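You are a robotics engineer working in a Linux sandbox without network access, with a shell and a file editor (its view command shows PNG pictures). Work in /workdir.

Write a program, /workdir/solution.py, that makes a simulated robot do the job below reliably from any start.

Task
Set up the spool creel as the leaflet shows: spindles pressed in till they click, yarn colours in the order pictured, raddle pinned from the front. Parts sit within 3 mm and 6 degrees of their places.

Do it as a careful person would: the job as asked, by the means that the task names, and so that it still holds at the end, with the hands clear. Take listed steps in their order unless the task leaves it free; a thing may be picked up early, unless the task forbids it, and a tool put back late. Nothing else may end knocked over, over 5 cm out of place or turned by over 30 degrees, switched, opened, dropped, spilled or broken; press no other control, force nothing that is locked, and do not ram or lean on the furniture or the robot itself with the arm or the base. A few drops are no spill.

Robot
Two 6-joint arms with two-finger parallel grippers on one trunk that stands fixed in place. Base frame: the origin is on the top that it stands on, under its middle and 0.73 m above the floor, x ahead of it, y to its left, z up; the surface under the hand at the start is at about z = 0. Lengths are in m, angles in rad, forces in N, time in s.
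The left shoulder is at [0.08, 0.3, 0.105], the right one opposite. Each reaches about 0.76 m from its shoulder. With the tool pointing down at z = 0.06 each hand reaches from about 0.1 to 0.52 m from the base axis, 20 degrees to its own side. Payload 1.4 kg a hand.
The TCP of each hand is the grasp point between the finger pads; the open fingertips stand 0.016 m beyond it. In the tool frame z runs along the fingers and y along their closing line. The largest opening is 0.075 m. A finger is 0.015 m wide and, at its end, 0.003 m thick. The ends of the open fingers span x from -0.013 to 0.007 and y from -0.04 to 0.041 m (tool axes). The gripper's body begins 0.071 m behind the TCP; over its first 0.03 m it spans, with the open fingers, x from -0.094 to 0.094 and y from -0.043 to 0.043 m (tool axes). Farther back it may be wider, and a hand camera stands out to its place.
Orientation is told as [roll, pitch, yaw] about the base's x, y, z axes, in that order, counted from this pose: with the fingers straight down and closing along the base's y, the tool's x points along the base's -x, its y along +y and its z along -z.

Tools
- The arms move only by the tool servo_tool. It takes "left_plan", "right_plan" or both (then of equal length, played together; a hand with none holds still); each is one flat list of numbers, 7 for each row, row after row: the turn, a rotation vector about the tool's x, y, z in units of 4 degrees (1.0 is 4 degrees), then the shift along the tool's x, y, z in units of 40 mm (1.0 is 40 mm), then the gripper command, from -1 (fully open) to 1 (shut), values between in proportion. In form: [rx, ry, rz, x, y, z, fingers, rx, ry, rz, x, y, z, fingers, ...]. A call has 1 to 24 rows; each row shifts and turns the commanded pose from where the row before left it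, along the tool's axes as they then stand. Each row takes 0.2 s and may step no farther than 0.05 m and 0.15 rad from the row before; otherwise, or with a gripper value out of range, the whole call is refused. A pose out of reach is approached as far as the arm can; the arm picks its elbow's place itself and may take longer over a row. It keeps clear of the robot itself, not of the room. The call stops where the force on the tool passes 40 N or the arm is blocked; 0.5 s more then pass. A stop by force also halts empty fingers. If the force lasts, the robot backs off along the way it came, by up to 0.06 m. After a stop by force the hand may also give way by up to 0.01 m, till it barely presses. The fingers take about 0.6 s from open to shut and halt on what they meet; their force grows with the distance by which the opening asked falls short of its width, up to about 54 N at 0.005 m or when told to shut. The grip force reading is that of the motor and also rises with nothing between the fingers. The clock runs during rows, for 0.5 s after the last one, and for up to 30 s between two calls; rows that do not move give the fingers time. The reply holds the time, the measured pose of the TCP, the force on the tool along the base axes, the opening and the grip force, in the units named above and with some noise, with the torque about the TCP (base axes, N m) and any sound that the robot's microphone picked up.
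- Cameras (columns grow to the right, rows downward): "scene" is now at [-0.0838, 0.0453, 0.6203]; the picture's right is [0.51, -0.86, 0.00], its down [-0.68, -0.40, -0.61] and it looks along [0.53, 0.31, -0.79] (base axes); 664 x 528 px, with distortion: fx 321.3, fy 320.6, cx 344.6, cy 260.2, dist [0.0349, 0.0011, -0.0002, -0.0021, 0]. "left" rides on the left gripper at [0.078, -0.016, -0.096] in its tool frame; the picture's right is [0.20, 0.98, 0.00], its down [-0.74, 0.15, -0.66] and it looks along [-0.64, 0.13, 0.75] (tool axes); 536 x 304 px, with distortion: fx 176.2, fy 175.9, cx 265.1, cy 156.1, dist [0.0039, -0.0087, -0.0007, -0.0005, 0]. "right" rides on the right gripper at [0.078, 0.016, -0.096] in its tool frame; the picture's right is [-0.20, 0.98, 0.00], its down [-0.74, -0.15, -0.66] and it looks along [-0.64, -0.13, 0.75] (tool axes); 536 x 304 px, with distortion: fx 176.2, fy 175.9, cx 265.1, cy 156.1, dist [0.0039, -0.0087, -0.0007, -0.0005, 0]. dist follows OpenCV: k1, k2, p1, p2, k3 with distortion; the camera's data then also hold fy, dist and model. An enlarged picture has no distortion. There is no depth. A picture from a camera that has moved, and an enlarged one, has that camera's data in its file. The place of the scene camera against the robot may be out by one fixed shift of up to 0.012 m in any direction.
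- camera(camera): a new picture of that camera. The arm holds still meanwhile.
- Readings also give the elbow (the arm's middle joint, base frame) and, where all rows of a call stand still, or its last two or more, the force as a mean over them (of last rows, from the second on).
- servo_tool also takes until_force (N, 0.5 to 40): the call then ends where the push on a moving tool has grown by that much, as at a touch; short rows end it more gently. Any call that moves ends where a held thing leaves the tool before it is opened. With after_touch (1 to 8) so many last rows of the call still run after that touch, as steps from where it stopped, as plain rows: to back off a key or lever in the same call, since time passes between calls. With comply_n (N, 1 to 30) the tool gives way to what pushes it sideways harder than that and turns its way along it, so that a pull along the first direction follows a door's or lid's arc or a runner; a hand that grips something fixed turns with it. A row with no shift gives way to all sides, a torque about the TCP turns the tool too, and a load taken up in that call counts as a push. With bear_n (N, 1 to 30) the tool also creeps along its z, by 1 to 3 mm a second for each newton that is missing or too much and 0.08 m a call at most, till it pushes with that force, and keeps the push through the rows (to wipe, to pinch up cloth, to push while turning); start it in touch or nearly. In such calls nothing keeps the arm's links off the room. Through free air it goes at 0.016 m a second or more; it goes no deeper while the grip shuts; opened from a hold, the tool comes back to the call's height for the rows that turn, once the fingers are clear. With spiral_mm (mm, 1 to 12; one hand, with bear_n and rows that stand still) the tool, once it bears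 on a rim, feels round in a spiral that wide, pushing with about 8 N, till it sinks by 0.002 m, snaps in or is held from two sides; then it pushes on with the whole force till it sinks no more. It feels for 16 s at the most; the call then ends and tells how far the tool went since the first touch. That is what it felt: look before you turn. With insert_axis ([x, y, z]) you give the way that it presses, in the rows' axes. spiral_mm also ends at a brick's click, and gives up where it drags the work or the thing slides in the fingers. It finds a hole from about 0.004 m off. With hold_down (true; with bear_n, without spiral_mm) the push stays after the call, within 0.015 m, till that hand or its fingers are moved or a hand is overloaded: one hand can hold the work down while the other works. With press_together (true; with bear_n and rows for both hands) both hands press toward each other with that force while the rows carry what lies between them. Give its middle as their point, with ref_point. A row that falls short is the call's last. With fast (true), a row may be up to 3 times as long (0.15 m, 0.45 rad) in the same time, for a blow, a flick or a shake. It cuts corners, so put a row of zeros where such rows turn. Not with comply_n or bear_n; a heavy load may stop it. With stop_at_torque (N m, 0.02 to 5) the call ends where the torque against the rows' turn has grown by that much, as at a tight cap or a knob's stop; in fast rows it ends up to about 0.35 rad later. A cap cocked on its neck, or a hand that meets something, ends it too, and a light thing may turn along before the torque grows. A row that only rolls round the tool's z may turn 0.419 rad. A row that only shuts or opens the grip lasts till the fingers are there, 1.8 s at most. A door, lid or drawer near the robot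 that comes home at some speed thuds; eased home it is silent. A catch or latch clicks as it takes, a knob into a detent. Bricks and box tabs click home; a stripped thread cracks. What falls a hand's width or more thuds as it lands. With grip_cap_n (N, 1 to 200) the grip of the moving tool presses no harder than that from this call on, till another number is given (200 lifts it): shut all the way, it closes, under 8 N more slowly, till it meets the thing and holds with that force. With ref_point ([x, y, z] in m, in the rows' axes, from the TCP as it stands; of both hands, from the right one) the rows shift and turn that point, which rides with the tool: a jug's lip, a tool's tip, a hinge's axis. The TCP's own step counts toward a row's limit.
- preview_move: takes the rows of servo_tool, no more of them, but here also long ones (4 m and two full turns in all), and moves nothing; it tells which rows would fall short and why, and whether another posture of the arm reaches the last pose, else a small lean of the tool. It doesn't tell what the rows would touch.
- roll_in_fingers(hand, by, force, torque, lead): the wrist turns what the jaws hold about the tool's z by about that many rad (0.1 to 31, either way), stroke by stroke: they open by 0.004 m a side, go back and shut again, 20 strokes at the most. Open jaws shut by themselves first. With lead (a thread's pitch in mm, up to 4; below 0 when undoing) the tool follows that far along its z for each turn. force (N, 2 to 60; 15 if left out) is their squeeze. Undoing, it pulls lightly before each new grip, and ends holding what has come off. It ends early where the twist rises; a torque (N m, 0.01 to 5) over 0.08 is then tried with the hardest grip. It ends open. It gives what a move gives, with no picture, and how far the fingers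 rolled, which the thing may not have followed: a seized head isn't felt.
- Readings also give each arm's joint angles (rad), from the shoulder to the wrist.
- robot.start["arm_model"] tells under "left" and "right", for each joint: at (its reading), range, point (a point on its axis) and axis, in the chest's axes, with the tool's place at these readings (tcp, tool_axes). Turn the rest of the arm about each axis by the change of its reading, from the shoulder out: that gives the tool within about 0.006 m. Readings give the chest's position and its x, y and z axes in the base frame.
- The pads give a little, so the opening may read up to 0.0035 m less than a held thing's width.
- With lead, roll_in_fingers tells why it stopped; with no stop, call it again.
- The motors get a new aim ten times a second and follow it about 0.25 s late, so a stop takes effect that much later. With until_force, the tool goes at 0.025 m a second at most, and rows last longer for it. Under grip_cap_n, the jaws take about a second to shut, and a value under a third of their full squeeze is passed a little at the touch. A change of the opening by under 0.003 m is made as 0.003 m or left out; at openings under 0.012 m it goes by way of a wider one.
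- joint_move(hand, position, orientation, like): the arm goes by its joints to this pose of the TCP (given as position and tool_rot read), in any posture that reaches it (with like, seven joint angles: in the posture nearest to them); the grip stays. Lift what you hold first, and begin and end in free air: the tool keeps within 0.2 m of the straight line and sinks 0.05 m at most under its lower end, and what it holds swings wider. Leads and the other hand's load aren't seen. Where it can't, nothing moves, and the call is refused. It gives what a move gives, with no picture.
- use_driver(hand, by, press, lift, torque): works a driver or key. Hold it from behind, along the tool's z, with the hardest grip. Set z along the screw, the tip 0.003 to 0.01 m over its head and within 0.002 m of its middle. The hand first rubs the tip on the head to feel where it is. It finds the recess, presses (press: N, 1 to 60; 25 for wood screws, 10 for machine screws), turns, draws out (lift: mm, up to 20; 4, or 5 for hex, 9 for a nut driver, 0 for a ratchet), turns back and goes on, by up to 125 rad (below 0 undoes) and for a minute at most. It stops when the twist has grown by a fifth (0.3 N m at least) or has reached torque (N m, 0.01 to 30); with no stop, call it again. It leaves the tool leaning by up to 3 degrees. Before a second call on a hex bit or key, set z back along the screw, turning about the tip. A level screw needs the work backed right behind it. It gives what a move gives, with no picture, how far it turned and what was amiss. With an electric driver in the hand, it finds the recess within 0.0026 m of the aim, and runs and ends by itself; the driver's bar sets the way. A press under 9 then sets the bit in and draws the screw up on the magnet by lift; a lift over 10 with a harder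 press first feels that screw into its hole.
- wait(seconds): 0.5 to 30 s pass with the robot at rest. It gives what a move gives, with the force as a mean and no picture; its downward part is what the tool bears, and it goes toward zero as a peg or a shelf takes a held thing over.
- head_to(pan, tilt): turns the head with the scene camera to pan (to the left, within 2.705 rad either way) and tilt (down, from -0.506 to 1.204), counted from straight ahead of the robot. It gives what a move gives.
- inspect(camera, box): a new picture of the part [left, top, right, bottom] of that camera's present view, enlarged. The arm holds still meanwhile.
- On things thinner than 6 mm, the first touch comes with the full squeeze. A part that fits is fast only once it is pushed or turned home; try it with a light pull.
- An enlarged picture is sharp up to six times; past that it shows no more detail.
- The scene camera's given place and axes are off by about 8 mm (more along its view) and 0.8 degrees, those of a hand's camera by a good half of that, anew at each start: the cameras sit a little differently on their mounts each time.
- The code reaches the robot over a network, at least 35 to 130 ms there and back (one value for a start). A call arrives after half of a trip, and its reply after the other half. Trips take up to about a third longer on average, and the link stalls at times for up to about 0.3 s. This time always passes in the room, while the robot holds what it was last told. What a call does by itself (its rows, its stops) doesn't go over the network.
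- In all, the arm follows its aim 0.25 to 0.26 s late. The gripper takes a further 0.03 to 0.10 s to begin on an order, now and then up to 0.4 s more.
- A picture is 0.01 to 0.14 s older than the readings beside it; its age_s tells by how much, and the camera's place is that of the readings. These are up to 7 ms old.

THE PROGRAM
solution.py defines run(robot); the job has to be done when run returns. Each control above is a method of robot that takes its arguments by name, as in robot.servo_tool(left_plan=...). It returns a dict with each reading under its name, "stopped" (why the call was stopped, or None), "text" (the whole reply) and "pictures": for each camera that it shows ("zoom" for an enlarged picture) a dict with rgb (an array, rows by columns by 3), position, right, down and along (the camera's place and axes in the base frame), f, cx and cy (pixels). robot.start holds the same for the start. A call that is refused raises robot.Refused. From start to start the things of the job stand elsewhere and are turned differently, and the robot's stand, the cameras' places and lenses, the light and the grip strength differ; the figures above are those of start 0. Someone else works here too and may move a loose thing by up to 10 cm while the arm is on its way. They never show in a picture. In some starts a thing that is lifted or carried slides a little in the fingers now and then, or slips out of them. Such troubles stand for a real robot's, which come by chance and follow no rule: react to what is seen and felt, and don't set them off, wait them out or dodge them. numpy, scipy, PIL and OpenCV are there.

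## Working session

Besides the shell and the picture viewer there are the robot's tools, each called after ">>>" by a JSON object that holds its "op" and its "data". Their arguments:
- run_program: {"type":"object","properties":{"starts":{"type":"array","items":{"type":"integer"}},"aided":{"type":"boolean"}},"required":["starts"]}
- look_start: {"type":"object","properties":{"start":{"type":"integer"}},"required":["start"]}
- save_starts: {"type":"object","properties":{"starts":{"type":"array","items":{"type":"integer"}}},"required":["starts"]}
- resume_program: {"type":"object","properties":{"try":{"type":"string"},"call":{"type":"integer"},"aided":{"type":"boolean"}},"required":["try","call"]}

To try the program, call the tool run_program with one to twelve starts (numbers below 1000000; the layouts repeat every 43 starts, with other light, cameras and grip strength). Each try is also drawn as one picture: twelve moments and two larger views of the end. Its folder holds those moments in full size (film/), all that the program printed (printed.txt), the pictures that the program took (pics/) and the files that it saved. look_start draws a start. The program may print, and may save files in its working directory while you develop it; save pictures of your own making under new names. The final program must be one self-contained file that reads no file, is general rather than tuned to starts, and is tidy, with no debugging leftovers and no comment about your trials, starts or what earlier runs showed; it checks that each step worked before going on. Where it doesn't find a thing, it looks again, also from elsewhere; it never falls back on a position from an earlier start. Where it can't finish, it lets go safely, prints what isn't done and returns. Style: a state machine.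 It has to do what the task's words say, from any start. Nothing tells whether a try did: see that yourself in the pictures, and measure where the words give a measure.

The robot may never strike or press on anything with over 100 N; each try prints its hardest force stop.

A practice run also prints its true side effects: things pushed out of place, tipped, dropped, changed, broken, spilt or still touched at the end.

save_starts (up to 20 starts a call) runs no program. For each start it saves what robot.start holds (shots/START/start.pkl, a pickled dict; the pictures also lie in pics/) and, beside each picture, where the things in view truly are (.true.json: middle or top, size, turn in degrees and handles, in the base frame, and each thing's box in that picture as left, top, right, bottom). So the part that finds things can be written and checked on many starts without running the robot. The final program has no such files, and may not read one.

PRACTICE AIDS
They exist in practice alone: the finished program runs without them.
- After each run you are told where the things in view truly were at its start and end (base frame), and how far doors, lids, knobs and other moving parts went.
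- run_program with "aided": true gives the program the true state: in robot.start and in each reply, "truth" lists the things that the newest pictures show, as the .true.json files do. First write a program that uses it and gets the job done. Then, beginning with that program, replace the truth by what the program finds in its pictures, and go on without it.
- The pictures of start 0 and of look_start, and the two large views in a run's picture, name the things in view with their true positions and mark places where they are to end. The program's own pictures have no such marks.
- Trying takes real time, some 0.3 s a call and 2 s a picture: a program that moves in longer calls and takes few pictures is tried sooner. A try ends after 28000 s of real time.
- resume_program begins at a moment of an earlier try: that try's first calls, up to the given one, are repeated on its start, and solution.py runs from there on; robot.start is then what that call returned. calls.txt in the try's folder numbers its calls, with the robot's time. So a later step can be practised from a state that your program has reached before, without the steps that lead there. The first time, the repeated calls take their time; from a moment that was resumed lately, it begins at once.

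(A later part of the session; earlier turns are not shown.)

```bash
cd /workdir && cat src/c_vision.py src/d_kit.py
```

```text
# ----------------------------------------------------------------------------------------------
# Pictures, and fitting the edges of known shapes to them
# ----------------------------------------------------------------------------------------------

def camera_pose(picture):
    axes = np.array([picture["right"], picture["down"], picture["along"]], float).T
    return pose(picture["position"], Rotation.from_matrix(axes).as_matrix())


class View:
    """A picture without distortion, and eye, the pose of its camera."""

    def __init__(self, rgb, f, centre, eye):
        self.rgb, self.f, self.centre, self.eye = np.ascontiguousarray(rgb), f, np.array(centre), eye
        self.size = np.array(self.rgb.shape[1::-1])
        self.smooth = cv2.GaussianBlur(self.rgb.astype(np.float32), (0, 0), 0.7)

    def pixels(self, local):
        return local[..., :2] / np.maximum(local[..., 2:], 1e-3) * self.f + self.centre

    def project(self, points):
        return self.pixels(apply(inverse(self.eye), points))

    def inside(self, pixels, border=3):
        return ((pixels > border) & (pixels < self.size - 1 - border)).all(-1)

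    def rays(self, pixels):
        flat = (np.asarray(pixels, float) - self.centre) / self.f
        return np.concatenate([flat, np.ones_like(flat[..., :1])], -1) @ self.eye[:3, :3].T

    def on_level(self, pixels, z):
        rays = self.rays(pixels)
        return self.eye[:3, 3] + rays * (z - self.eye[2, 3]) / np.minimum(rays[..., 2:], -1e-3)

    def sample(self, pixels, image=None):
        """Values of the image at an array of pixels of any shape."""
        image = self.smooth if image is None else image
        flat = pixels.reshape(-1, 2).astype(np.float32)
        grid = np.pad(flat, ((0, 512 - len(flat) % 512), (0, 0))).reshape(-1, 512, 2)
        values = cv2.remap(image, grid, None, cv2.INTER_LINEAR, borderMode=cv2.BORDER_REPLICATE)
        return values.reshape(-1, *image.shape[2:])[:len(flat)].reshape(pixels.shape[:-1] + image.shape[2:])


def visible_edges(view, shape, placed, hiders=(), most=260):
    """Edge points and tangents that show in the view. Poses are given in the camera's frame."""
    eye = inverse(placed)[:3, 3]
    points, tangents = shape.edges_from(eye)
    local = apply(placed, points)
    keep = (local[:, 2] > 0.02) & (view is None or view.inside(view.pixels(local)))
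    keep &= norm(np.cross(tangents, unit(points - eye)), 1) > 0.15
    points, tangents, local = points[keep], tangents[keep], local[keep]
    keep = shape.first_hit(eye, points, -0.0002) > 1 - 0.0008 / norm(local, 1)
    for other, other_placed, grow in hiders:
        back = inverse(other_placed)
        keep &= other.first_hit(back[:3, 3], apply(back, local), grow) > 1 - 0.004 / norm(local, 1)
    chosen = np.flatnonzero(keep)
    if len(chosen) > most:
        chosen = chosen[np.linspace(0, len(chosen) - 1, most).astype(int)]
    return points[chosen], tangents[chosen]


def edge_normals(view, placed, points, tangents):
    pixels = view.pixels(apply(placed, points))
    along = unit(view.pixels(apply(placed, points + 1e-4 * tangents)) - pixels)
    return pixels, along[:, ::-1] * (1, -1)


def edge_candidates(view, pixels, normals, reach, count=3):
    """Offsets along the normals of the clearest edges within reach, and how clear each is (0..1)."""
    steps = np.arange(-reach - 2, reach + 3)
    aside = np.array([-1.5, 0, 1.5])[:, None, None, None] * (normals[:, ::-1] * (1, -1))[:, None]
    where = pixels[:, None] + steps[:, None] * normals[:, None]
    colours = view.sample(where + aside).mean(0)
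    level = (colours[:, 3:-1] + colours[:, 1:-3]).mean(2) / 2 + 50
    slope = norm(colours[:, 2:] - colours[:, :-2], 2)
    before, middle, after = slope[:, :-2], slope[:, 1:-1], slope[:, 2:]
    peaks = np.where((middle > before) & (middle >= after) & view.inside(where[:, 2:-2], 1), middle / level, 0)
    offsets = steps[2:-2] + 0.5 * (before - after) / np.minimum(before - 2 * middle + after, -1e-6)
    order = np.argsort(-peaks, 1)[:, :count]
    clear = np.clip((np.take_along_axis(peaks, order, 1) - 0.03) / 0.12, 0, 1)
    return np.take_along_axis(offsets, order, 1), clear


class Fit:
    """Finds the parameters at which the edges of shapes lie on the edges in pictures.

    scene(x) lists (view, shape, the shape's pose in the camera's frame, hiders) for parameters x,
    which are expected about zero with the given covariance.
    """

    def __init__(self, scene, covariance, start=None):
        self.scene, self.prior = scene, np.linalg.inv(covariance)
        self.x = np.zeros(len(covariance)) if start is None else np.array(start, float)
        self.covariance, self.information = covariance, np.zeros_like(covariance)
        self.support, self.counts = [], []

    def _measure(self, reach):
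        terms = self.scene(self.x)
        moved = [self.scene(self.x + 1e-5 * e) for e in np.eye(len(self.x))]
        found = []
        for k, (view, shape, placed, hiders) in enumerate(terms):
            points, tangents = visible_edges(view, shape, placed, hiders)
            pixels, normals = edge_normals(view, placed, points, tangents)
            slopes = [((view.pixels(apply(m[k][2], points)) - pixels) * normals).sum(1) / 1e-5 for m in moved]
            found.append((np.array(slopes).T, *edge_candidates(view, pixels, normals, reach)))
        self.counts = [len(f[0]) for f in found]
        return [np.vstack(part) for part in zip(*found)]

    def _best_step(self, slopes, offsets, clear, widths, step):
        for width in widths:
            misses = offsets - (slopes @ step)[:, None]
            weights = clear * np.exp(-0.5 * (misses / width) ** 2)
            weights /= weights.sum(1, keepdims=True) + 0.3
            noise = 4 * max(width, 1.0) ** 2
            information = slopes.T @ (weights.sum(1)[:, None] * slopes) / noise
            pull = slopes.T @ (weights * offsets).sum(1) / noise - self.prior @ self.x
            step = np.linalg.solve(information + self.prior, pull)
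        misses = offsets - (slopes @ step)[:, None]
        hits = (clear * np.exp(-0.5 * (misses / 1.2) ** 2)).max(1)
        score = hits.sum() - 0.5 * (self.x + step) @ self.prior @ (self.x + step)
        return score, step, information, hits

    def run(self, reach=12, tries=12):
        """Fits within so many pixels of the start, from several first guesses; returns itself."""
        random = np.random.default_rng(0)
        for stage, now in enumerate((reach, max(4, reach // 3), 3)):
            slopes, offsets, clear = self._measure(int(now))
            if not len(slopes):
                self.support = [0.0] * len(self.counts)
                return self
            zero = np.zeros(len(self.x))
            results = [self._best_step(slopes, offsets, clear, np.geomspace(now / 2, 0.8, 8), zero)]
            for _ in range(tries if stage == 0 else 0):
                guess = random.multivariate_normal(zero, self.covariance)
                guess *= min(1, 0.5 * now / (np.std(slopes @ guess) + 1e-9))
                results.append(self._best_step(slopes, offsets, clear, np.geomspace(max(now / 4, 1), 0.8, 8), guess))
            self.score, step, self.information, hits = max(results, key=lambda r: r[0])
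            self.x = self.x + step
        self.covariance = np.linalg.inv(self.information + self.prior)
        self.support = [float(h.mean()) if len(h) else 0.0 for h in np.split(hits, np.cumsum(self.counts)[:-1])]
        return self


# ----------------------------------------------------------------------------------------------
# The kit. A part's origin is the end that goes in first, and its z points out of its seat.
# ----------------------------------------------------------------------------------------------

PAD = np.array([-0.003, 0, 0.003])
DOWN = np.diag([-1.0, 1.0, -1.0])
Grasp = collections.namedtuple("Grasp", "tool width cost")


def grasps(width, heights, tilts, azimuth=0, along=(0,), pad=PAD):
    """Tool poses in a part's frame. heights maps where the pads may sit to what that costs."""
    found = []
    for (height, cost), tilt, y in itertools.product(heights.items(), tilts, along):
        rotation = turn(EZ * azimuth * DEG) @ turn(-EY * tilt * DEG) @ DOWN
        found.append(Grasp(pose((0, y, height), rotation) @ pose(-np.array(pad)), width, cost))
    return found


class Kind:
    """A sort of thing.

    tints are the colours that it shows, turns tells how many turns about its z look alike, tips by which
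    angles (about x, about y) it is tipped when it rests on a level, and grain how finely it is searched for.
    """

    def __init__(self, name, shape, tints, turns=1, tips=((0, 0),), grain=0.005):
        self.name, self.shape, self.tints, self.round, self.grain = name, shape, np.array(tints), turns > 2, grain
        self.turns = np.array([flat_pose(0, 0, 2 * np.pi * k / turns) for k in range(turns)])
        self.corners = shape.corners()
        self.middle = self.corners.mean(0)
        inner = np.random.default_rng(0).uniform(shape.low, shape.high, (3000, 3))
        self.core = inner[shape.distance(inner) < -0.0015][:60]
        tipped = [pose(rotation=turn(np.r_[tip, 0] * DEG)) for tip in tips]
        self.rests = [shifted(rest, -EZ * shape.lowest(rest)) for rest in tipped]
        self.slots = []

    def alike(self, a, b, within):
        """Tells whether two poses look the same."""
        return norm((a @ self.turns - b) @ np.c_[self.corners, np.ones(8)].T, 1).max(1).min() < within


class Part(Kind):
    """A sort of thing that is to be put into a seat.

    On the way there its feet meet mouths at these heights over the seat, a taper as long as lead
    guides them in, stir is how widely it feels for them, and push is the force that seats it at the most.
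    """

    def __init__(self, name, shape, tints, turns, tips, grain, holds, mouths, lead, stir, push, squeeze=200, feet=((0, 0, 0),)):
        super().__init__(name, shape, tints, turns, tips, grain)
        self.mouths, self.lead, self.push, self.squeeze = mouths, lead, push, squeeze
        self.stir, self.feet = np.array(stir), np.array(feet, float)
        skin = shape.skin(0.009)
        self.balls = np.c_[skin, np.full(len(skin), 0.001)]
        hand = np.vstack([hand_balls((0.078, y, -0.096)) for y in (0.016, -0.016)])
        self.grasps = [g for g in holds if (shape.distance(apply(g.tool, hand[:, :3])) - hand[:, 3]).min() > 0.004]


class Thing:
    """A thing in the room. It follows its base, the thing that it sits in."""

    def __init__(self, kind, placed):
        self.kind, self.local, self.base, self.colour, self.home = kind, placed, None, None, False

    @property
    def pose(self):
        return self.base.pose @ self.local if self.base else self.local

    @pose.setter
    def pose(self, placed):
        self.local = inverse(self.base.pose) @ placed if self.base else placed

    def sit_in(self, base):
        placed, self.base = self.pose, base
        self.pose = placed

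    @property
    def pivot(self):
        """The point of its own that it turns about when it gives."""
        return np.zeros(3) if self.home else self.kind.middle

    @property
    def name(self):
        return f"{self.colour} {self.kind.name}" if self.colour else self.kind.name

    @property
    def middle(self):
        return apply(self.pose, self.kind.middle)

    def corners(self):
        return apply(self.pose, self.kind.corners)


def socket(shape, x, y, z, half_x, half_y):
    return shape.loop(np.array([(x + a * half_x, y + b * half_y, z) for a, b in ((1, 1), (-1, 1), (-1, -1), (1, -1))]), EZ)


def board_shape():
    shape = Shape().box((-0.087, -0.17, 0), (0.087, 0.17, BOARD_TOP))
    for x, y in HOLES:
        shape.ring((x, y, BOARD_TOP), 2, 0.0041, 1)
    for x, y in SOCKETS:
        socket(shape, x, y, BOARD_TOP, 0.0092, 0.0072)
    return shape


def holder_shape():
    shape = Shape().box((-0.0219, -0.0523, 0), (0.0219, 0.0523, 0.0177))
    for y in (0.0325, -0.0325):
        socket(shape, 0, y, 0.0177, 0.01, 0.008)
    return shape


def rests_shape():
    shape = Shape()
    for y, side in itertools.product((0.09, -0.09), (1, -1)):
        near, far = sorted((side * 0.006, side * 0.0148))
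        shape.box((near, y - 0.0118, 0), (far, y + 0.0118, 0.0171))
    return shape


def leaflet_shape():
    shape = Shape(0.004).box((0, -0.2105, 0), (0.03, 0.2105, 0.302), False)
    shape.loop([(0, -0.2105, 0), (0, 0.2105, 0), (0, 0.2105, 0.302), (0, -0.2105, 0.302)])
    for y in (-0.101, 0, 0.101):
        shape.line((0, y, 0.0075), (0, y, 0.271))
    for z in (0.1395, 0.271):
        shape.line((0, -0.2, z), (0, 0.2, z))
    return shape.loop(on_leaflet(np.array([(1, 1), (-1, 1), (-1, -1), (1, -1)]) * (0.087, 0.17)))


def on_leaflet(points):
    """Where the leaflet's view from above shows points of the base."""
    return (0, -0.1514, 0.0655) + 0.267 * np.c_[np.zeros(len(points)), points[:, ::-1]]


def spindle_shape():
    shape = Shape().rod((0, 0), 2, 0, 0.0143, 0.004, (False, False)).rod((0, 0), 2, 0.0143, 0.0252, 0.0119)
    return shape.rod((0, 0), 2, 0.0252, 0.103, 0.004, (False, False)).rod((0, 0), 2, 0.103, 0.106, 0.002, edges=False)


def spool_shape():
    shape = Shape().rod((0, 0), 2, 0.002, 0.066, 0.0218).rod((0, 0), 2, 0, 0.068, 0.007, edges=False)
    return shape.ring((0, 0, 0.068), 2, 0.0046, 1).ring((0, 0, 0), 2, 0.0046, -1)


def post_shape():
    shape = Shape().box((-0.009, -0.007, 0.0016), (0.009, 0.007, 0.016)).box((-0.007, -0.005, 0), (0.007, 0.005, 0.002), False)
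    shape.box((-0.01475, -0.01175, 0.016), (0.01475, 0.01175, 0.0617), False)
    half = [(0.01475, 0.016), (0.01475, 0.0856), (0.00555, 0.0856), (0.00555, 0.0617)]
    shape.prism(half + [(-x, z) for x, z in half[::-1]], 1, -0.01175, 0.01175)
    for side in (1, -1):
        near, far = sorted((side * 0.00555, side * 0.01475))
        shape.box((near, -0.01175, 0.0617), (far, 0.01175, 0.0856), False)
        shape.ring((side * 0.015, 0, POST_EYE), 0, 0.0035, side)
    return shape


def raddle_shape():
    shape = Shape().box((-0.0049, -0.1222, 0), (0.0049, 0.1222, 0.009), False).box((-0.0049, -0.15, 0.009), (0.0049, 0.15, 0.0294), False)
    half = [(0.1222, 0), (0.1222, 0.009), (0.1499, 0.009), (0.1499, 0.0294)]
    shape.prism(half + [(-y, z) for y, z in half[::-1]], 0, -0.0049, 0.0049)
    for end in (1, -1):
        for side in (1, -1):
            shape.ring((side * 0.005, end * 0.135, RADDLE_EYE), 0, 0.0038, side)
        for y in (0.025, 0.05, 0.075, 0.1):
            shape.rod((0, end * y), 2, 0.0294, 0.049, 0.0019, (False, False))
    return shape


def pin_shape():
    shape = Shape(0.001).rod((0, 0), 2, 0.0025, 0.0348, 0.003, (False, False)).rod((0, 0), 2, 0.0378, 0.048, 0.0079)
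    shape.rod((0, 0), 2, 0, 0.0025, 0.0016, edges=False).rod((0, 0), 2, 0.0348, 0.051, 0.0049, edges=False)
    return shape.ring((0, 0, 0), 2, 0.0016).ring((0, 0, 0.051), 2, 0.0049)


BOARD_TOP = 0.024
POST_EYE = 0.073
RADDLE_EYE = 0.0191
HOLES = np.array([(0.058, 0.125), (0, 0.075), (0.058, 0.025), (0, -0.025), (0.058, -0.075), (0, -0.125)])
SOCKETS = np.array([(-0.062, 0.135), (-0.062, -0.135)])

# Tints are redness, blueness and lightness: logarithms of ratios, counted from the table's colour.
PAPER, PALE_WOOD = (-0.22, 0.4, 0.4), (-0.12, 0.19, 0.15)
YARNS = {"blue": (-0.5, 1.0, -1.05), "orange": (0.36, -0.5, 0), "cream": (-0.14, 0.26, 0.05), "green": (-0.43, -0.3, -0.55),
         "yellow": (0.06, -0.8, 0), "red": (1.03, 0.46, -0.9), "pink": (0.36, 0.57, -0.2), "purple": (0.32, 0.92, -0.9)}

BOARD = Kind("base", board_shape(), [(0.01, -0.03, 0.27)], grain=0.009)
LEAFLET = Kind("leaflet", leaflet_shape(), [PAPER], 1, [(0, 30)], 0.009)
RACK = Kind("spindle rack", Shape().box((-0.015, -0.09, 0), (0.015, 0.09, 0.0177)), [PALE_WOOD], 2)
HOLDER = Kind("post holder", holder_shape(), [PALE_WOOD], 2)
BLOCK = Kind("pin block", Shape().box((-0.0124, -0.0449, 0), (0.0124, 0.0449, 0.0396)), [PALE_WOOD])
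RESTS = Kind("raddle rests", rests_shape(), [(-0.09, 0.13, -0.2)], 2, grain=0.004)

SPINDLE = Part("spindle", spindle_shape(), [(-0.2, 0.38, -0.9), (-0.08, 0.21, 0)], 24, [(0, 95.8)], 0.004,
               grasps(0.008, {0.058: 0, 0.07: 0.15, 0.085: 0.4, 0.097: 0.8}, range(0, 76, 15))
               + grasps(0.008, {0.05: 1.5, 0.062: 1.5}, (-60, -50), pad=(0.002, 0, 0.011))
               + grasps(0.008, {0.05: 2}, (75, 90), pad=(0, 0, 0.01)),
               mouths=(0.014,), lead=0.001, stir=(0.0018, 0.0018, 0), push=33)
SPOOL = Part("spool", spool_shape(), list(YARNS.values()), 24, [(0, 0), (0, 90)], 0.005,
             grasps(0.044, {0.04: 0, 0.052: 0.1}, range(-30, 76, 15)) + grasps(0.044, {0.04: 0.6}, (-60, -45, 90)),
             mouths=(0.08,), lead=0.003, stir=(0.0015, 0.0015, 0), push=3, squeeze=25)
POST = Part("post", post_shape(), [(0.24, -0.1, -0.7), (0.11, 0.08, -0.4)], 2, [(0, 0), (0, 90), (90, 0)], 0.004,
            grasps(0.024, {0.048: 0}, range(-60, 76, 15)) + grasps(0.03, {0.055: 0, 0.075: 0.15}, range(-60, 76, 15), 90)
            + grasps(0.024, {0.048: 0.4}, (-60, -50, 60, 70, 90), pad=(0, 0, 0.008))
            + grasps(0.03, {0.055: 0.4, 0.072: 0.5}, (-60, -50, 60, 70, 90), 90, pad=(0, 0, 0.009)),
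            mouths=(0.016,), lead=0.002, stir=(0.0015, 0.0015, 0), push=10)
RADDLE = Part("raddle", raddle_shape(), [(-0.1, 0.13, 0.2)], 2, [(0, 0), (0, 90)], 0.006,
              grasps(0.01, {0.02: 0}, range(-45, 46, 15), 90, (0, 0.037, -0.037, 0.062, -0.062))
              + grasps(0.01, {0.02: 3}, range(-45, 61, 15), 90, (0.113, -0.113, 0.138, -0.138)),
              mouths=(0.0236, 0.009), lead=0.002, stir=(0.0015, 0.002, 0.01), push=8, feet=((0, 0.135, 0), (0, -0.135, 0)))
PIN = Part("pin", pin_shape(), [(0.65, 0.33, -0.2)], 24, [(0, 82.1)], 0.003,
           grasps(0.016, {0.0505: 0, 0.0525: 0.3, 0.055: 0.8}, range(-60, 31, 10)) + grasps(0.016, {0.048: 0, 0.051: 0.5}, range(60, 121, 10)),
           mouths=(0.0348,), lead=0.0015, stir=(0.0015, 0.0015, 0), push=5)

LEAFLET.rests[0][2, 3] = 0.002
LEAFLET.core[:, 0] = 0.002
KIT = {BOARD: 1, LEAFLET: 1, HOLDER: 1, BLOCK: 1, RACK: 2, POST: 2, SPINDLE: 6, PIN: 2, RADDLE: 1, RESTS: 1, SPOOL: len(YARNS)}
PARTS = [kind for kind in KIT if isinstance(kind, Part)]
FIXTURES = [kind for kind in KIT if kind not in PARTS]
RACK.slots = [(SPINDLE, pose((0, y, 0.004))) for y in (0.07, 0, -0.07)]
HOLDER.slots = [(POST, pose((0, y, 0.002))) for y in (0.0325, -0.0325)]
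BLOCK.slots = [(PIN, pose((0.0207, y, 0.028), turn(-EY * 92 * DEG))) for y in (0.027, -0.027)]
```

```bash
cd /workdir && cat src/e_robot.py src/f_plan.py
```

```text
# ----------------------------------------------------------------------------------------------
# The robot: cameras and arms that learn how far they truly lie from their readings
# ----------------------------------------------------------------------------------------------

class Setback(Exception):
    """A step did not work out; the job looks again and tries anew."""


class Lost(Setback):
    """A thing is not where it was thought to be."""

    def __init__(self, thing):
        super().__init__(f"the {thing.name} is not where it was")
        self.thing = thing


class Camera:
    """A camera whose true pose hangs on a vector of errors, kept by a Kalman filter."""

    def __init__(self, robot, name, spreads):
        self.robot, self.name, self.held = robot, name, None
        self.errors = np.zeros(len(spreads))
        self.covariance = self.first_covariance = np.diag(np.square(spreads))
        picture = robot.start["pictures"][name]
        self.f, self.centre = picture["f"], np.array([picture["cx"], picture["cy"]])
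        self.size = np.array(picture["rgb"].shape[1::-1])

    def eye(self, errors=None):
        raise NotImplementedError

    def slopes(self):
        here = self.eye()
        return np.array([gap(here, self.eye(self.errors + 1e-6 * e)) / 1e-6 for e in np.eye(len(self.errors))]).T

    def spread(self):
        slopes = self.slopes()
        return slopes @ self.covariance @ slopes.T

    def learn(self, step, covariance, slopes=None):
        """Takes in that the camera lies a step from where it was thought, known to that covariance."""
        slopes = self.slopes() if slopes is None else slopes
        before = slopes @ self.covariance @ slopes.T
        gain = self.covariance @ slopes.T @ np.linalg.inv(before)
        self.errors = self.errors + gain @ step
        self.covariance = self.covariance - gain @ (before - covariance) @ gain.T

    def pixels(self, points):
        local = apply(inverse(self.eye()), points)
        return local[:, :2] / np.maximum(local[:, 2:], 0.02) * self.f + self.centre

    def picture(self, low=None, high=None):
        """An enlarged picture of the pixels from low to high, or of the whole view."""
        low, high = (np.zeros(2), self.size) if low is None else np.clip([low, high], 0, self.size)
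        half = self.size / 2 * np.clip(np.max((high - low) / self.size), 1 / 6, 1)
        middle = np.clip((low + high) / 2, half, self.size - half)
        box = [int(round(v)) for v in (*(middle - half), *(middle + half))]
        picture = self.robot.inspect(camera=self.name, box=box)["pictures"]["zoom"]
        return View(picture["rgb"], picture["f"], (picture["cx"], picture["cy"]), self.eye())

    def mosaic(self, count):
        """The whole view, put together from count by count enlarged pictures of matched brightness."""
        whole = self.picture()
        rgb = cv2.resize(whole.rgb, None, fx=count, fy=count)
        f, centre = whole.f * count, (whole.centre + 0.5) * count - 0.5
        for corner in np.array(list(itertools.product(range(count), repeat=2))):
            tile = self.picture(corner * self.size / count - 4, (corner + 1) * self.size / count + 4)
            onto = np.c_[np.eye(2) * f / tile.f, centre - tile.centre * f / tile.f]
            piece = cv2.warpAffine(tile.rgb, onto, rgb.shape[1::-1], borderMode=cv2.BORDER_REPLICATE)
            covered = cv2.warpAffine(np.ones(tile.rgb.shape[:2], np.uint8), onto, rgb.shape[1::-1], flags=cv2.INTER_NEAREST) > 0
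            rgb[covered] = np.minimum(piece[covered] * (rgb[covered].mean(0) / piece[covered].mean(0)), 255)
        return View(rgb, f, centre, self.eye())

    def picture_of(self, points, border=0.05):
        pixels = self.pixels(points)
        return self.picture(pixels.min(0) - border * self.f, pixels.max(0) + border * self.f)


class Head(Camera):
    def __init__(self, robot):
        super().__init__(robot, "scene", [0.008] * 3 + [0.8 * DEG] * 3)
        self.told = camera_pose(robot.start["pictures"]["scene"])
        self.pan, self.tilt = robot.start["head pan, tilt"]

    def eye(self, errors=None):
        return self.told @ nudged(np.eye(4), self.errors if errors is None else errors)

    def turn_to(self, pan, tilt):
        self.robot.head_to(pan=float(pan), tilt=float(tilt))
        self.told = camera_pose(self.robot.camera(camera="scene")["pictures"]["scene"])
        self.covariance = self.covariance + np.diag([0.006 ** 2] * 3 + [0.005 ** 2] * 3) * abs(pan - self.pan)
        self.pan, self.tilt = pan, tilt


class Arm(Camera):
    """An arm with its hand camera. Joint angles q are as read; poses are the true ones."""

    BASE, OFFSET, GAIN, SAG, PLAY, MOUNT = (slice(k, k + 6) for k in range(0, 36, 6))
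    PLAY_SPREAD = np.array([0.004, 0.003, 0.003, 0.004, 0.005, 0.005])
    USUAL = np.array([0, 0.3, 0, 1.0, 0, 0])
    STICKING = np.array([0.0013, 0.0035, 0.0028, 0.011, 0.007, 0.009])
    STIFFNESS = np.array([200, 400, 400, 22, 14, 11])

    def __init__(self, robot, side):
        super().__init__(robot, side, np.r_[0.011, 0.011, 0.003, 0.003, 0.003, 0.01, [0.04] * 6, [0.015] * 6,
                                            1e-6, 0.02, 0.02, 0.02, 0.01, 1e-6, self.PLAY_SPREAD, [0.004] * 3, [0.007] * 3])
        sign = 1 if side == "left" else -1
        self.stand, self.parked = pose((0.06, 0.3 * sign, 0)), np.array([2.3 * sign, 0.4, -0.45, 1.45, 0, 0])
        self.q = self.grip = None
        self.clicked = self.calibrated = False
        self.trouble = collections.Counter()
        self.take(robot.start)
        self.aim, self.asked = self.q, min(self.opening, WIDEST)
        self.mount = inverse(self.stand @ self.read) @ camera_pose(robot.start["pictures"][side])
        self.balls = hand_balls(self.mount[:3, 3])

    def take(self, reply):
        """Keeps a reply's readings. The play in each joint is the less known the farther it has turned."""
        rotation = Rotation.from_euler("xyz", reply[self.name + "_tool_rot"]).as_matrix() @ DOWN
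        self.read = inverse(self.stand) @ pose(reply[self.name + "_position"], rotation)
        self.opening, self.force = reply[self.name + "_opening"], np.array(reply[self.name + "_contact_force"])
        before, self.q = self.q, joints_for(self.read)
        if before is not None:
            kept = np.ones(len(self.errors))
            kept[self.PLAY] = np.exp(-np.abs(self.q - before) / 0.3 - 0.02)
            self.errors = self.errors * kept
            self.covariance = self.covariance * np.outer(kept, kept)
            self.covariance[self.PLAY, self.PLAY] += np.diag((1 - kept[self.PLAY] ** 2) * self.PLAY_SPREAD ** 2)

    @property
    def load(self):
        return self.held and (self.held.kind, self.grip)

    def bend(self, q, errors):
        """How far the joints truly are from the readings q."""
        pitches = np.cumsum(q[..., 1:4], -1)
        levers = np.stack([0.9 * np.sin(pitches[..., 0]), 0.6 * np.cos(pitches[..., 1] - 0.2), 0.2 * np.cos(pitches[..., 2])], -1)
        load = np.zeros(q.shape)
        load[..., 1:4] = np.cumsum(levers[..., ::-1], -1)[..., ::-1]
        load[..., 4] = np.sin(q[..., 4])
        return errors[self.OFFSET] + errors[self.PLAY] + errors[self.GAIN] * (q - self.USUAL) + errors[self.SAG] * load

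    def links(self, q=None, errors=None):
        q, errors = self.q if q is None else q, self.errors if errors is None else errors
        return nudged(self.stand, errors[self.BASE]) @ link_poses(q + self.bend(q, errors))

    def tool(self, q=None, errors=None):
        return self.links(q, errors)[..., -1, :, :]

    def seat(self, errors=None):
        """The camera's pose in the tool's frame."""
        return nudged(self.mount, (self.errors if errors is None else errors)[self.MOUNT])

    def eye(self, errors=None):
        return self.tool(errors=errors) @ self.seat(errors)

    def joints(self, tools):
        """The readings at which the tool truly has these poses."""
        true = joints_for(inverse(nudged(self.stand, self.errors[self.BASE])) @ tools)
        q = true
        for _ in range(3):
            q = true - self.bend(q, self.errors)
        return q

    def fit_fingers(self, view):
        """Finds how the camera sits on the hand from the fingers in its picture."""
        edges, seat = finger_edges(self.opening), self.seat()
        fit = Fit(lambda x: [(view, edges, inverse(nudged(seat, x)), ())], self.covariance[self.MOUNT, self.MOUNT]).run(30, 40)
        if fit.support[0] > 0.7:
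            self.learn(fit.x, fit.covariance, np.eye(len(self.errors))[self.MOUNT])
        return fit.support[0] > 0.7

    def play(self, path, opening=None, free=True, **options):
        """Aims the joints along a path and returns the reply. free tells that the hand touches nothing."""
        self.asked = self.asked if opening is None else float(np.clip(opening, 0, WIDEST))
        if joint_room(np.array(path)).min() < -0.04:
            raise Setback("the hand can't reach that far")
        for first in range(0, len(path), 24):
            rows, last = [], tool_pose(self.aim)
            for aim in tool_pose(path[first:first + 24]):
                step = inverse(last) @ aim
                spin = turn_vector(step[:3, :3])
                scale = min(1, 0.149 / max(norm(spin), 1e-9), 0.0495 / max(norm(step[:3, 3]), 1e-9))
                rows += [*(scale * spin / (4 * DEG)), *(scale * step[:3, 3] / 0.04), 1 - 2 * self.asked / WIDEST]
                last = last @ pose(scale * step[:3, 3], turn(scale * spin))
            reply = self.robot.servo_tool(**{self.name + "_plan": [float(v) for v in rows]}, **options)
            self.take(reply)
            self.clicked |= "snap" in reply["text"] or "click" in reply["text"]
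            self.aim = self.q if reply["stopped"] else joints_for(last)
            trace_call(self, path, options, reply)  #DEV
            if reply["stopped"]:
                break
        if free:
            self.aim = (self.aim + self.q + np.clip(self.aim - self.q, -self.STICKING, self.STICKING)) / 2
        else:
            self.covariance[self.PLAY, self.PLAY] += np.diag(self.PLAY_SPREAD ** 2)
        if self.held:
            self.held.pose = self.tool() @ self.grip
        return reply

    def led(self, path):
        """The aims at which the sticking joints follow a path."""
        leads, lead = [], np.clip(self.aim - self.q, -self.STICKING, self.STICKING)
        for move in np.diff(np.vstack([self.q, path]), axis=0):
            lead = lead + (np.sign(move) * self.STICKING - lead) * np.tanh(np.abs(move) / self.STICKING)
            leads.append(lead)
        return path + np.array(leads)

    def sweep(self, *goals, opening=None):
        """Moves through free air, straight in the joints and easing into each goal."""
        for goal in goals:
            note('   sweep', self.name[0], self.q, '->', goal)  #DEV
            fine = tool_pose(np.linspace(self.q, goal, 21))
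            steps = np.array([gap(a, b) for a, b in itertools.pairwise(fine)])
            count = int(30 * max(norm(steps[:, :3], 1).max() / 0.044, norm(steps[:, 3:], 1).max() / 0.14)) + 2
            shares = np.minimum(np.arange(1, count + 3)[:, None] / count, 1)
            reply = self.play(self.led(self.q + (3 * shares ** 2 - 2 * shares ** 3) * (goal - self.q)), opening)
            if reply["stopped"] or norm(gap(self.read, tool_pose(goal))[:3]) > 0.025:
                raise Setback("the arm was stopped on its way")

    def slide(self, goal, stride=0.01, **options):
        """Moves the tool along a straight line to a pose."""
        start = self.tool()
        step = gap(start, goal)
        count = int(max(norm(step[:3]) / stride, norm(step[3:]) / (5 * stride))) + 1
        shares = np.minimum(np.arange(1, count + 2) / count, 1)
        return self.play(self.led(self.joints(np.array([nudged(start, share * step) for share in shares]))), **options)

    def levers(self, point):
        """How each joint shifts and turns a point of the tool."""
        here, *moved = self.tool(self.q + 1e-5 * np.vstack([np.zeros(6), np.eye(6)])) @ pose(point)
        return np.array([gap(here, there) for there in moved]) / 1e-5

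    def steer(self, point, steps, shifts, **options):
        """Takes a point of the tool through small steps and shifts from where it is.

        The wrist is soft and sticks, so it takes part in the steps alone; the three stiff joints make the shifts.
        """
        levers = self.levers(point)
        path = self.q + np.linalg.solve(levers.T, np.transpose(steps)).T
        path[:, :3] += np.linalg.solve(levers[:3, :3].T, np.transpose(shifts)).T
        return self.play(self.led(path), comply_n=30, **options)

    def settle(self, goal, point=(0, 0, 0), within=0.0007, lean=0.015, calls=5, **options):
        """Brings the tool to a pose, judged at one of its points."""
        for left in range(calls, 0, -1):
            miss = gap(self.tool() @ pose(point), goal @ pose(point))
            askew = norm(miss[3:]) > lean and left > calls / 2
            if norm(miss[:3]) < within and not askew:
                return
            if norm(miss[:3]) > 0.006 or norm(miss[3:]) > 0.05:
                reply = self.slide(goal, **options)
            else:
                reply = self.steer(point, [miss * askew] * 2, [miss[:3] * (not askew)] * 2, **options)
            if reply["stopped"]:
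                raise Setback("the hand met something")

    def press(self, goal, point, direction, most):
        """Aims farther and farther beyond a pose, until the push at a point of the tool is that hard or something clicks."""
        rest, lean = self.joints(goal), self.levers(point)[:, :3] / self.STIFFNESS[:, None]
        asked = direction * min(most, 16)
        for _ in range(7):
            aim = rest + lean @ asked
            reply = self.play(self.aim + np.outer((0.35, 0.7, 1, 1), aim - self.aim), free=False)
            felt = -self.force @ direction
            note('push', asked, gap(goal @ pose(point), self.tool() @ pose(point))[:3] * 1000, self.force)  #DEV
            if self.clicked or reply["stopped"] or felt > most - 1 or norm(asked) > 2.5 * most:
                return
            aside = self.force + felt * direction
            asked = asked + direction * np.clip(1.6 * (most - felt), 4, 12) + 0.6 * unit(aside) * max(norm(aside) - 4, 0)

    def relax(self):
        """Lets the joints give way until the hand bears on nothing."""
        for _ in range(4):
            before = self.read
            self.play([self.q] * 2, free=False)
            if norm(gap(before, self.read)[:3]) < 0.001:
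                return

    def set_fingers(self, opening, **options):
        return self.play([self.aim] * 3, opening, **options)


# ----------------------------------------------------------------------------------------------
# Planning: how to hold a part, and ways that keep clear of everything
# ----------------------------------------------------------------------------------------------

FAR = 0.03
STANDOFF = 0.05
SLACK = 0.018
RELEASE = 0.008
MAST = Shape().rod((0, 0), 2, 0, 0.06, 0.06).rod((0, 0), 2, 0, 0.55, 0.032)
TUCKED = np.array([0, -0.25, 0.05, 1.3, 0, 0])

Place = collections.namedtuple("Place", "pose way seat")
Way = collections.namedtuple("Way", "cost risk clear vias")
Hold = collections.namedtuple("Hold", "arm grasp cost tool")


class Room:
    """Everything that an arm has to keep clear of."""

    def __init__(self, arms):
        self.arms, self.things, self.clutter = arms, [], None
        self.random = np.random.default_rng(0)

    def shows(self, view, points, skip=()):
        """Tells for each point whether the view has it in plain sight."""
        local = apply(inverse(view.eye), points)
        shown = (local[:, 2] > 0.02) & view.inside(view.pixels(local))
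        solids = [(thing.kind.shape, thing.pose) for thing in self.things if thing not in skip]
        for arm in self.arms:
            own = norm(arm.eye()[:3, 3] - view.eye[:3, 3]) < 0.03
            solids += zip([*LINKS[:-1], gripper_shape(arm.opening) if own else LINKS[-1]], arm.links())
        for shape, placed in solids:
            back = inverse(placed)
            shown[shown] = shape.first_hit(apply(back, view.eye[:3, 3]), apply(back, points[shown]), 0.002) > 1
        return shown

    def of(self, kind):
        return [thing for thing in self.things if thing.kind is kind]

    def crowded(self, thing, depth, skip=()):
        """Tells whether a thing would reach that deep into another one."""
        points = apply(thing.pose, thing.kind.core)
        return any(np.sort(other.kind.shape.distance(apply(inverse(other.pose), points)))[4] < -depth
                   for other in self.things if other not in (thing, thing.base, *skip))

    def clearance(self, arm, q, opening, load=None, skip=(), seats=()):
        """Least distance of the arm from anything, for each row of q. load is a kind and its grip.

        Things in skip are left out, and the load may touch its seats and the table that they are on.
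        The other arm is parked: only one arm at a time leaves its parking place.
        """
        links = arm.links(q)
        sets = [(5, finger_balls(opening)), (5, arm.balls)]
        if load:
            sets.append((5, np.c_[apply(load[1], load[0].balls[:, :3]), load[0].balls[:, 3]]))
        sets += list(LINK_BALLS.items())
        points = np.concatenate([balls[:, :3] @ links[:, k, :3, :3].transpose(0, 2, 1) + links[:, k, None, :3, 3] for k, balls in sets], 1)
        radii = np.concatenate([balls[:, 3] for _, balls in sets])
        ends = np.cumsum([len(balls) for _, balls in sets])
        own = np.ones(len(radii), bool)
        own[ends[1]:ends[2]] = not load
        least = np.minimum(np.where(own | (not seats), points[..., 2] - radii, FAR).min(1), FAR)

        wrist_out = ((links[:, 4, :3, 3] - links[:, 0, :3, 3]) * links[:, 0, :3, 0]).sum(1)
        least, hand = np.minimum(least, wrist_out - 0.02), ends[2 if load else 1]
        for k in (0, 1):
            local = (points[:, :hand] - links[:, k, None, :3, 3]) @ links[:, k, :3, :3]
            near = np.flatnonzero((norm(local[..., :2], -1) < 0.13).ravel())
            np.minimum.at(least, near // hand, LINKS[k].distance(local.reshape(-1, 3)[near]) - radii[near % hand])

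        others = [(thing.kind.shape, thing.pose, thing in seats) for thing in self.things if thing not in skip]
        others += [(shape, link, False) for other in self.arms if other is not arm for shape, link in zip(LINKS, other.links(other.parked))]
        flat, count = points.reshape(-1, 3), len(radii)
        for shape, placed, seat in others + [(MAST, np.eye(4), False)]:
            corners = apply(placed, shape.corners())
            near = np.arange(len(flat))
            for axis in (1, 0, 2):
                values, reach = flat[near, axis], radii[near % count] + FAR
                near = near[(values > corners[:, axis].min() - reach) & (values < corners[:, axis].max() + reach)]
            near = near[own[near % count]] if seat else near
            if len(near):
                np.minimum.at(least, near // count, shape.distance(apply(inverse(placed), flat[near])) - radii[near % count])
        if self.clutter:
            least = np.minimum(least, (self.clutter.distance(flat).reshape(-1, count) - radii).min(1).clip(0.004))
        return least

    def holds(self, arm, part, grasp, place, grip, opening):
        """Tool poses that hold the part at a place, one for each turn that looks alike, and their costs."""
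        grip = inverse(grasp.tool) if grip is None else grip
        tools = place.pose @ part.kind.turns @ inverse(grip)
        backed = np.stack([tools @ pose(-EZ * STANDOFF * share) for share in (0, 0.3, 0.6, 1)], 1)
        lifted = np.stack([tools + pose(place.way * share) - np.eye(4) for share in (0, 0.3, 0.6, 1)], 1)
        q = arm.joints(np.concatenate([backed, lifted], 1))
        room = joint_room(q).min(1)
        costs = np.full(len(tools), np.inf)
        good = (room > 0.04) & (np.nan_to_num(q[..., 2], nan=-9).min(1) > -1.05) & (np.abs(np.diff(q[:, :4], axis=1)).max((1, 2)) < 0.5)
        if good.any():
            empty = self.clearance(arm, q[good, :4].reshape(-1, 6), opening, skip=[part])
            laden = self.clearance(arm, q[good, 4:].reshape(-1, 6), grasp.width, (part.kind, grip), [part], place.seat)
            clear = np.minimum(empty, laden).reshape(-1, 4).min(1)
            at = q[good, 0]
            costs[good] = np.where(clear > 0.0015, 0.012 / (clear.clip(0) + 0.001), np.inf) + 0.06 / room[good].clip(0, 0.3) \
                + 0.15 * at[:, 5] ** 2 + 0.4 * at[:, 4] ** 2 + 0.5 * np.minimum(at[:, 2] + 0.3, 0) ** 2
        return tools, costs

    def hold(self, arm, part, grasp, place, picking=False, grip=None):
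        """The best way to hold the part at a place with a grasp; its cost is infinite if there is none."""
        tools, costs = self.holds(arm, part, grasp, place, grip, grasp.width + (SLACK if picking else RELEASE))
        return Hold(arm, grasp, costs.min(), tools[costs.argmin()])

    def viewpoints(self, arm, target, distance):
        """Joint angles at which the hand's camera has a point in plain view, the handiest first."""
        seat = arm.seat()
        ahead = seat[:3, 3] + distance * unit(np.array([-0.4, -0.3 * np.sign(seat[1, 3]), 1]))
        outward = np.arctan2(*(target - arm.stand[:3, 3])[1::-1])
        tools = np.array([pose(target, turn(EZ * (outward + yaw * DEG)) @ turn(-EY * tilt * DEG) @ DOWN) @ pose(-ahead)
                          for yaw in range(-120, 121, 20) for tilt in range(-45, 61, 15)])
        q = arm.joints(tools)
        q = q[(joint_room(q) > 0.1) & (tools[:, 2, 3] > (0.18 if arm.held else 0.13))]
        q = q[self.clearance(arm, q, arm.opening, arm.load, [arm.held]) > 0.02] if len(q) else q
        return q[np.argsort(0.3 * q[:, 5] ** 2 + q[:, 4] ** 2 + 0.1 / joint_room(q).clip(0, 0.4))]

    @staticmethod
    def raised(arm, q, height):
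        """Joint angles with the tool so much higher, leaning outward as far as it needs to."""
        tool = shifted(arm.tool(q), EZ * height)
        across = np.array([np.sin(q[0]), -np.cos(q[0]), 0])
        found = arm.joints(np.array([nudged(tool, np.r_[0, 0, 0, across * lean]) for lean in np.arange(0, 1.2, 0.1)]))
        return next((row for row in found if joint_room(row) > 0.04), q)

    def way(self, arm, goal, opening):
        """Joint angles to pass through so as to reach the goal, or None."""
        start, load, skip = arm.q, arm.load, [arm.held]
        ends = np.array([start, goal])
        end_room, end_at = self.clearance(arm, ends, opening, load, skip), arm.tool(ends)[:, :3, 3]
        lowest = np.vstack([apply(arm.grip, arm.held.kind.corners) if load else np.zeros((0, 3)), [EZ * FINGERTIP]])

        def heights(q):
            tools = arm.tool(q)
            return (lowest @ tools[:, 2, :3].T + tools[:, 2, 3]).min(0)

        def judge(vias):
            legs = list(itertools.pairwise([start, *vias, goal]))
            lengths = [np.abs((b - a) * (0.5, 0.5, 0.4, 0.25, 0.2, 0.15)).sum() for a, b in legs]
            q = np.vstack([np.linspace(a, b, int(length / 0.025) + 3) for (a, b), length in zip(legs, lengths)])
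            away, clear = arm.tool(q)[:, None, :3, 3] - end_at, self.clearance(arm, q, opening, load, skip)
            short, too_short = (np.maximum(np.minimum(most, (end_room + growth * norm(away, -1)).min(1) - 0.003) - clear, 0)
                                for most, growth in ((0.022, 0.2), (0.013, 0.06)))
            low = np.minimum(0.1, (heights(ends) + norm(away[..., :2], -1)).min(1) - 0.01) - heights(q)
            risk = 8 * max(low.max(), 0) + 30 * short.sum() + 5 * too_short.any()
            return Way(sum(lengths) + 0.1 * len(vias) + risk, risk, not too_short.any(), vias)

        def tucked(q):
            return np.r_[q[0], TUCKED[1:]]

        ups = [[self.raised(arm, q, height) for height in (0.05, 0.1, 0.15)] for q in ends]
        choices = [[q] for q in ups[0] + ups[1]] + [[a, b] for a in ups[0] for b in ups[1]]
        choices += [[ups[0][k], tucked(start), tucked(goal), ups[1][k]] for k in (0, 1)]
        choices += [[ups[0][1], tucked((start + goal) / 2), ups[1][1]]]
        ways = [judge([])]
        if ways[0].cost > 0.3:
            ways += map(judge, choices)
        for attempt in range(300):
            ways.sort(key=lambda way: way.cost)
            if ways[0].clear and ways[0].risk < 0.15 + 0.02 * attempt:
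                return [*ways[0].vias, goal]
            vias = np.array([start, *ways[self.random.integers(min(4, len(ways)))].vias, goal])
            if len(vias) == 2 or (len(vias) < 7 and self.random.random() < 0.3):
                k = self.random.integers(1, len(vias))
                vias = np.insert(vias, k, self.raised(arm, (vias[k - 1] + vias[k]) / 2, self.random.uniform(0, 0.08)), 0)
            else:
                vias += self.random.normal(0, self.random.choice((0.05, 0.2)), vias.shape) * (self.random.random((len(vias), 1)) < 0.5)
            ways.append(judge(list(np.clip(vias[1:-1], JOINT_LOW + 0.1, JOINT_HIGH - 0.05))))
        return None
```

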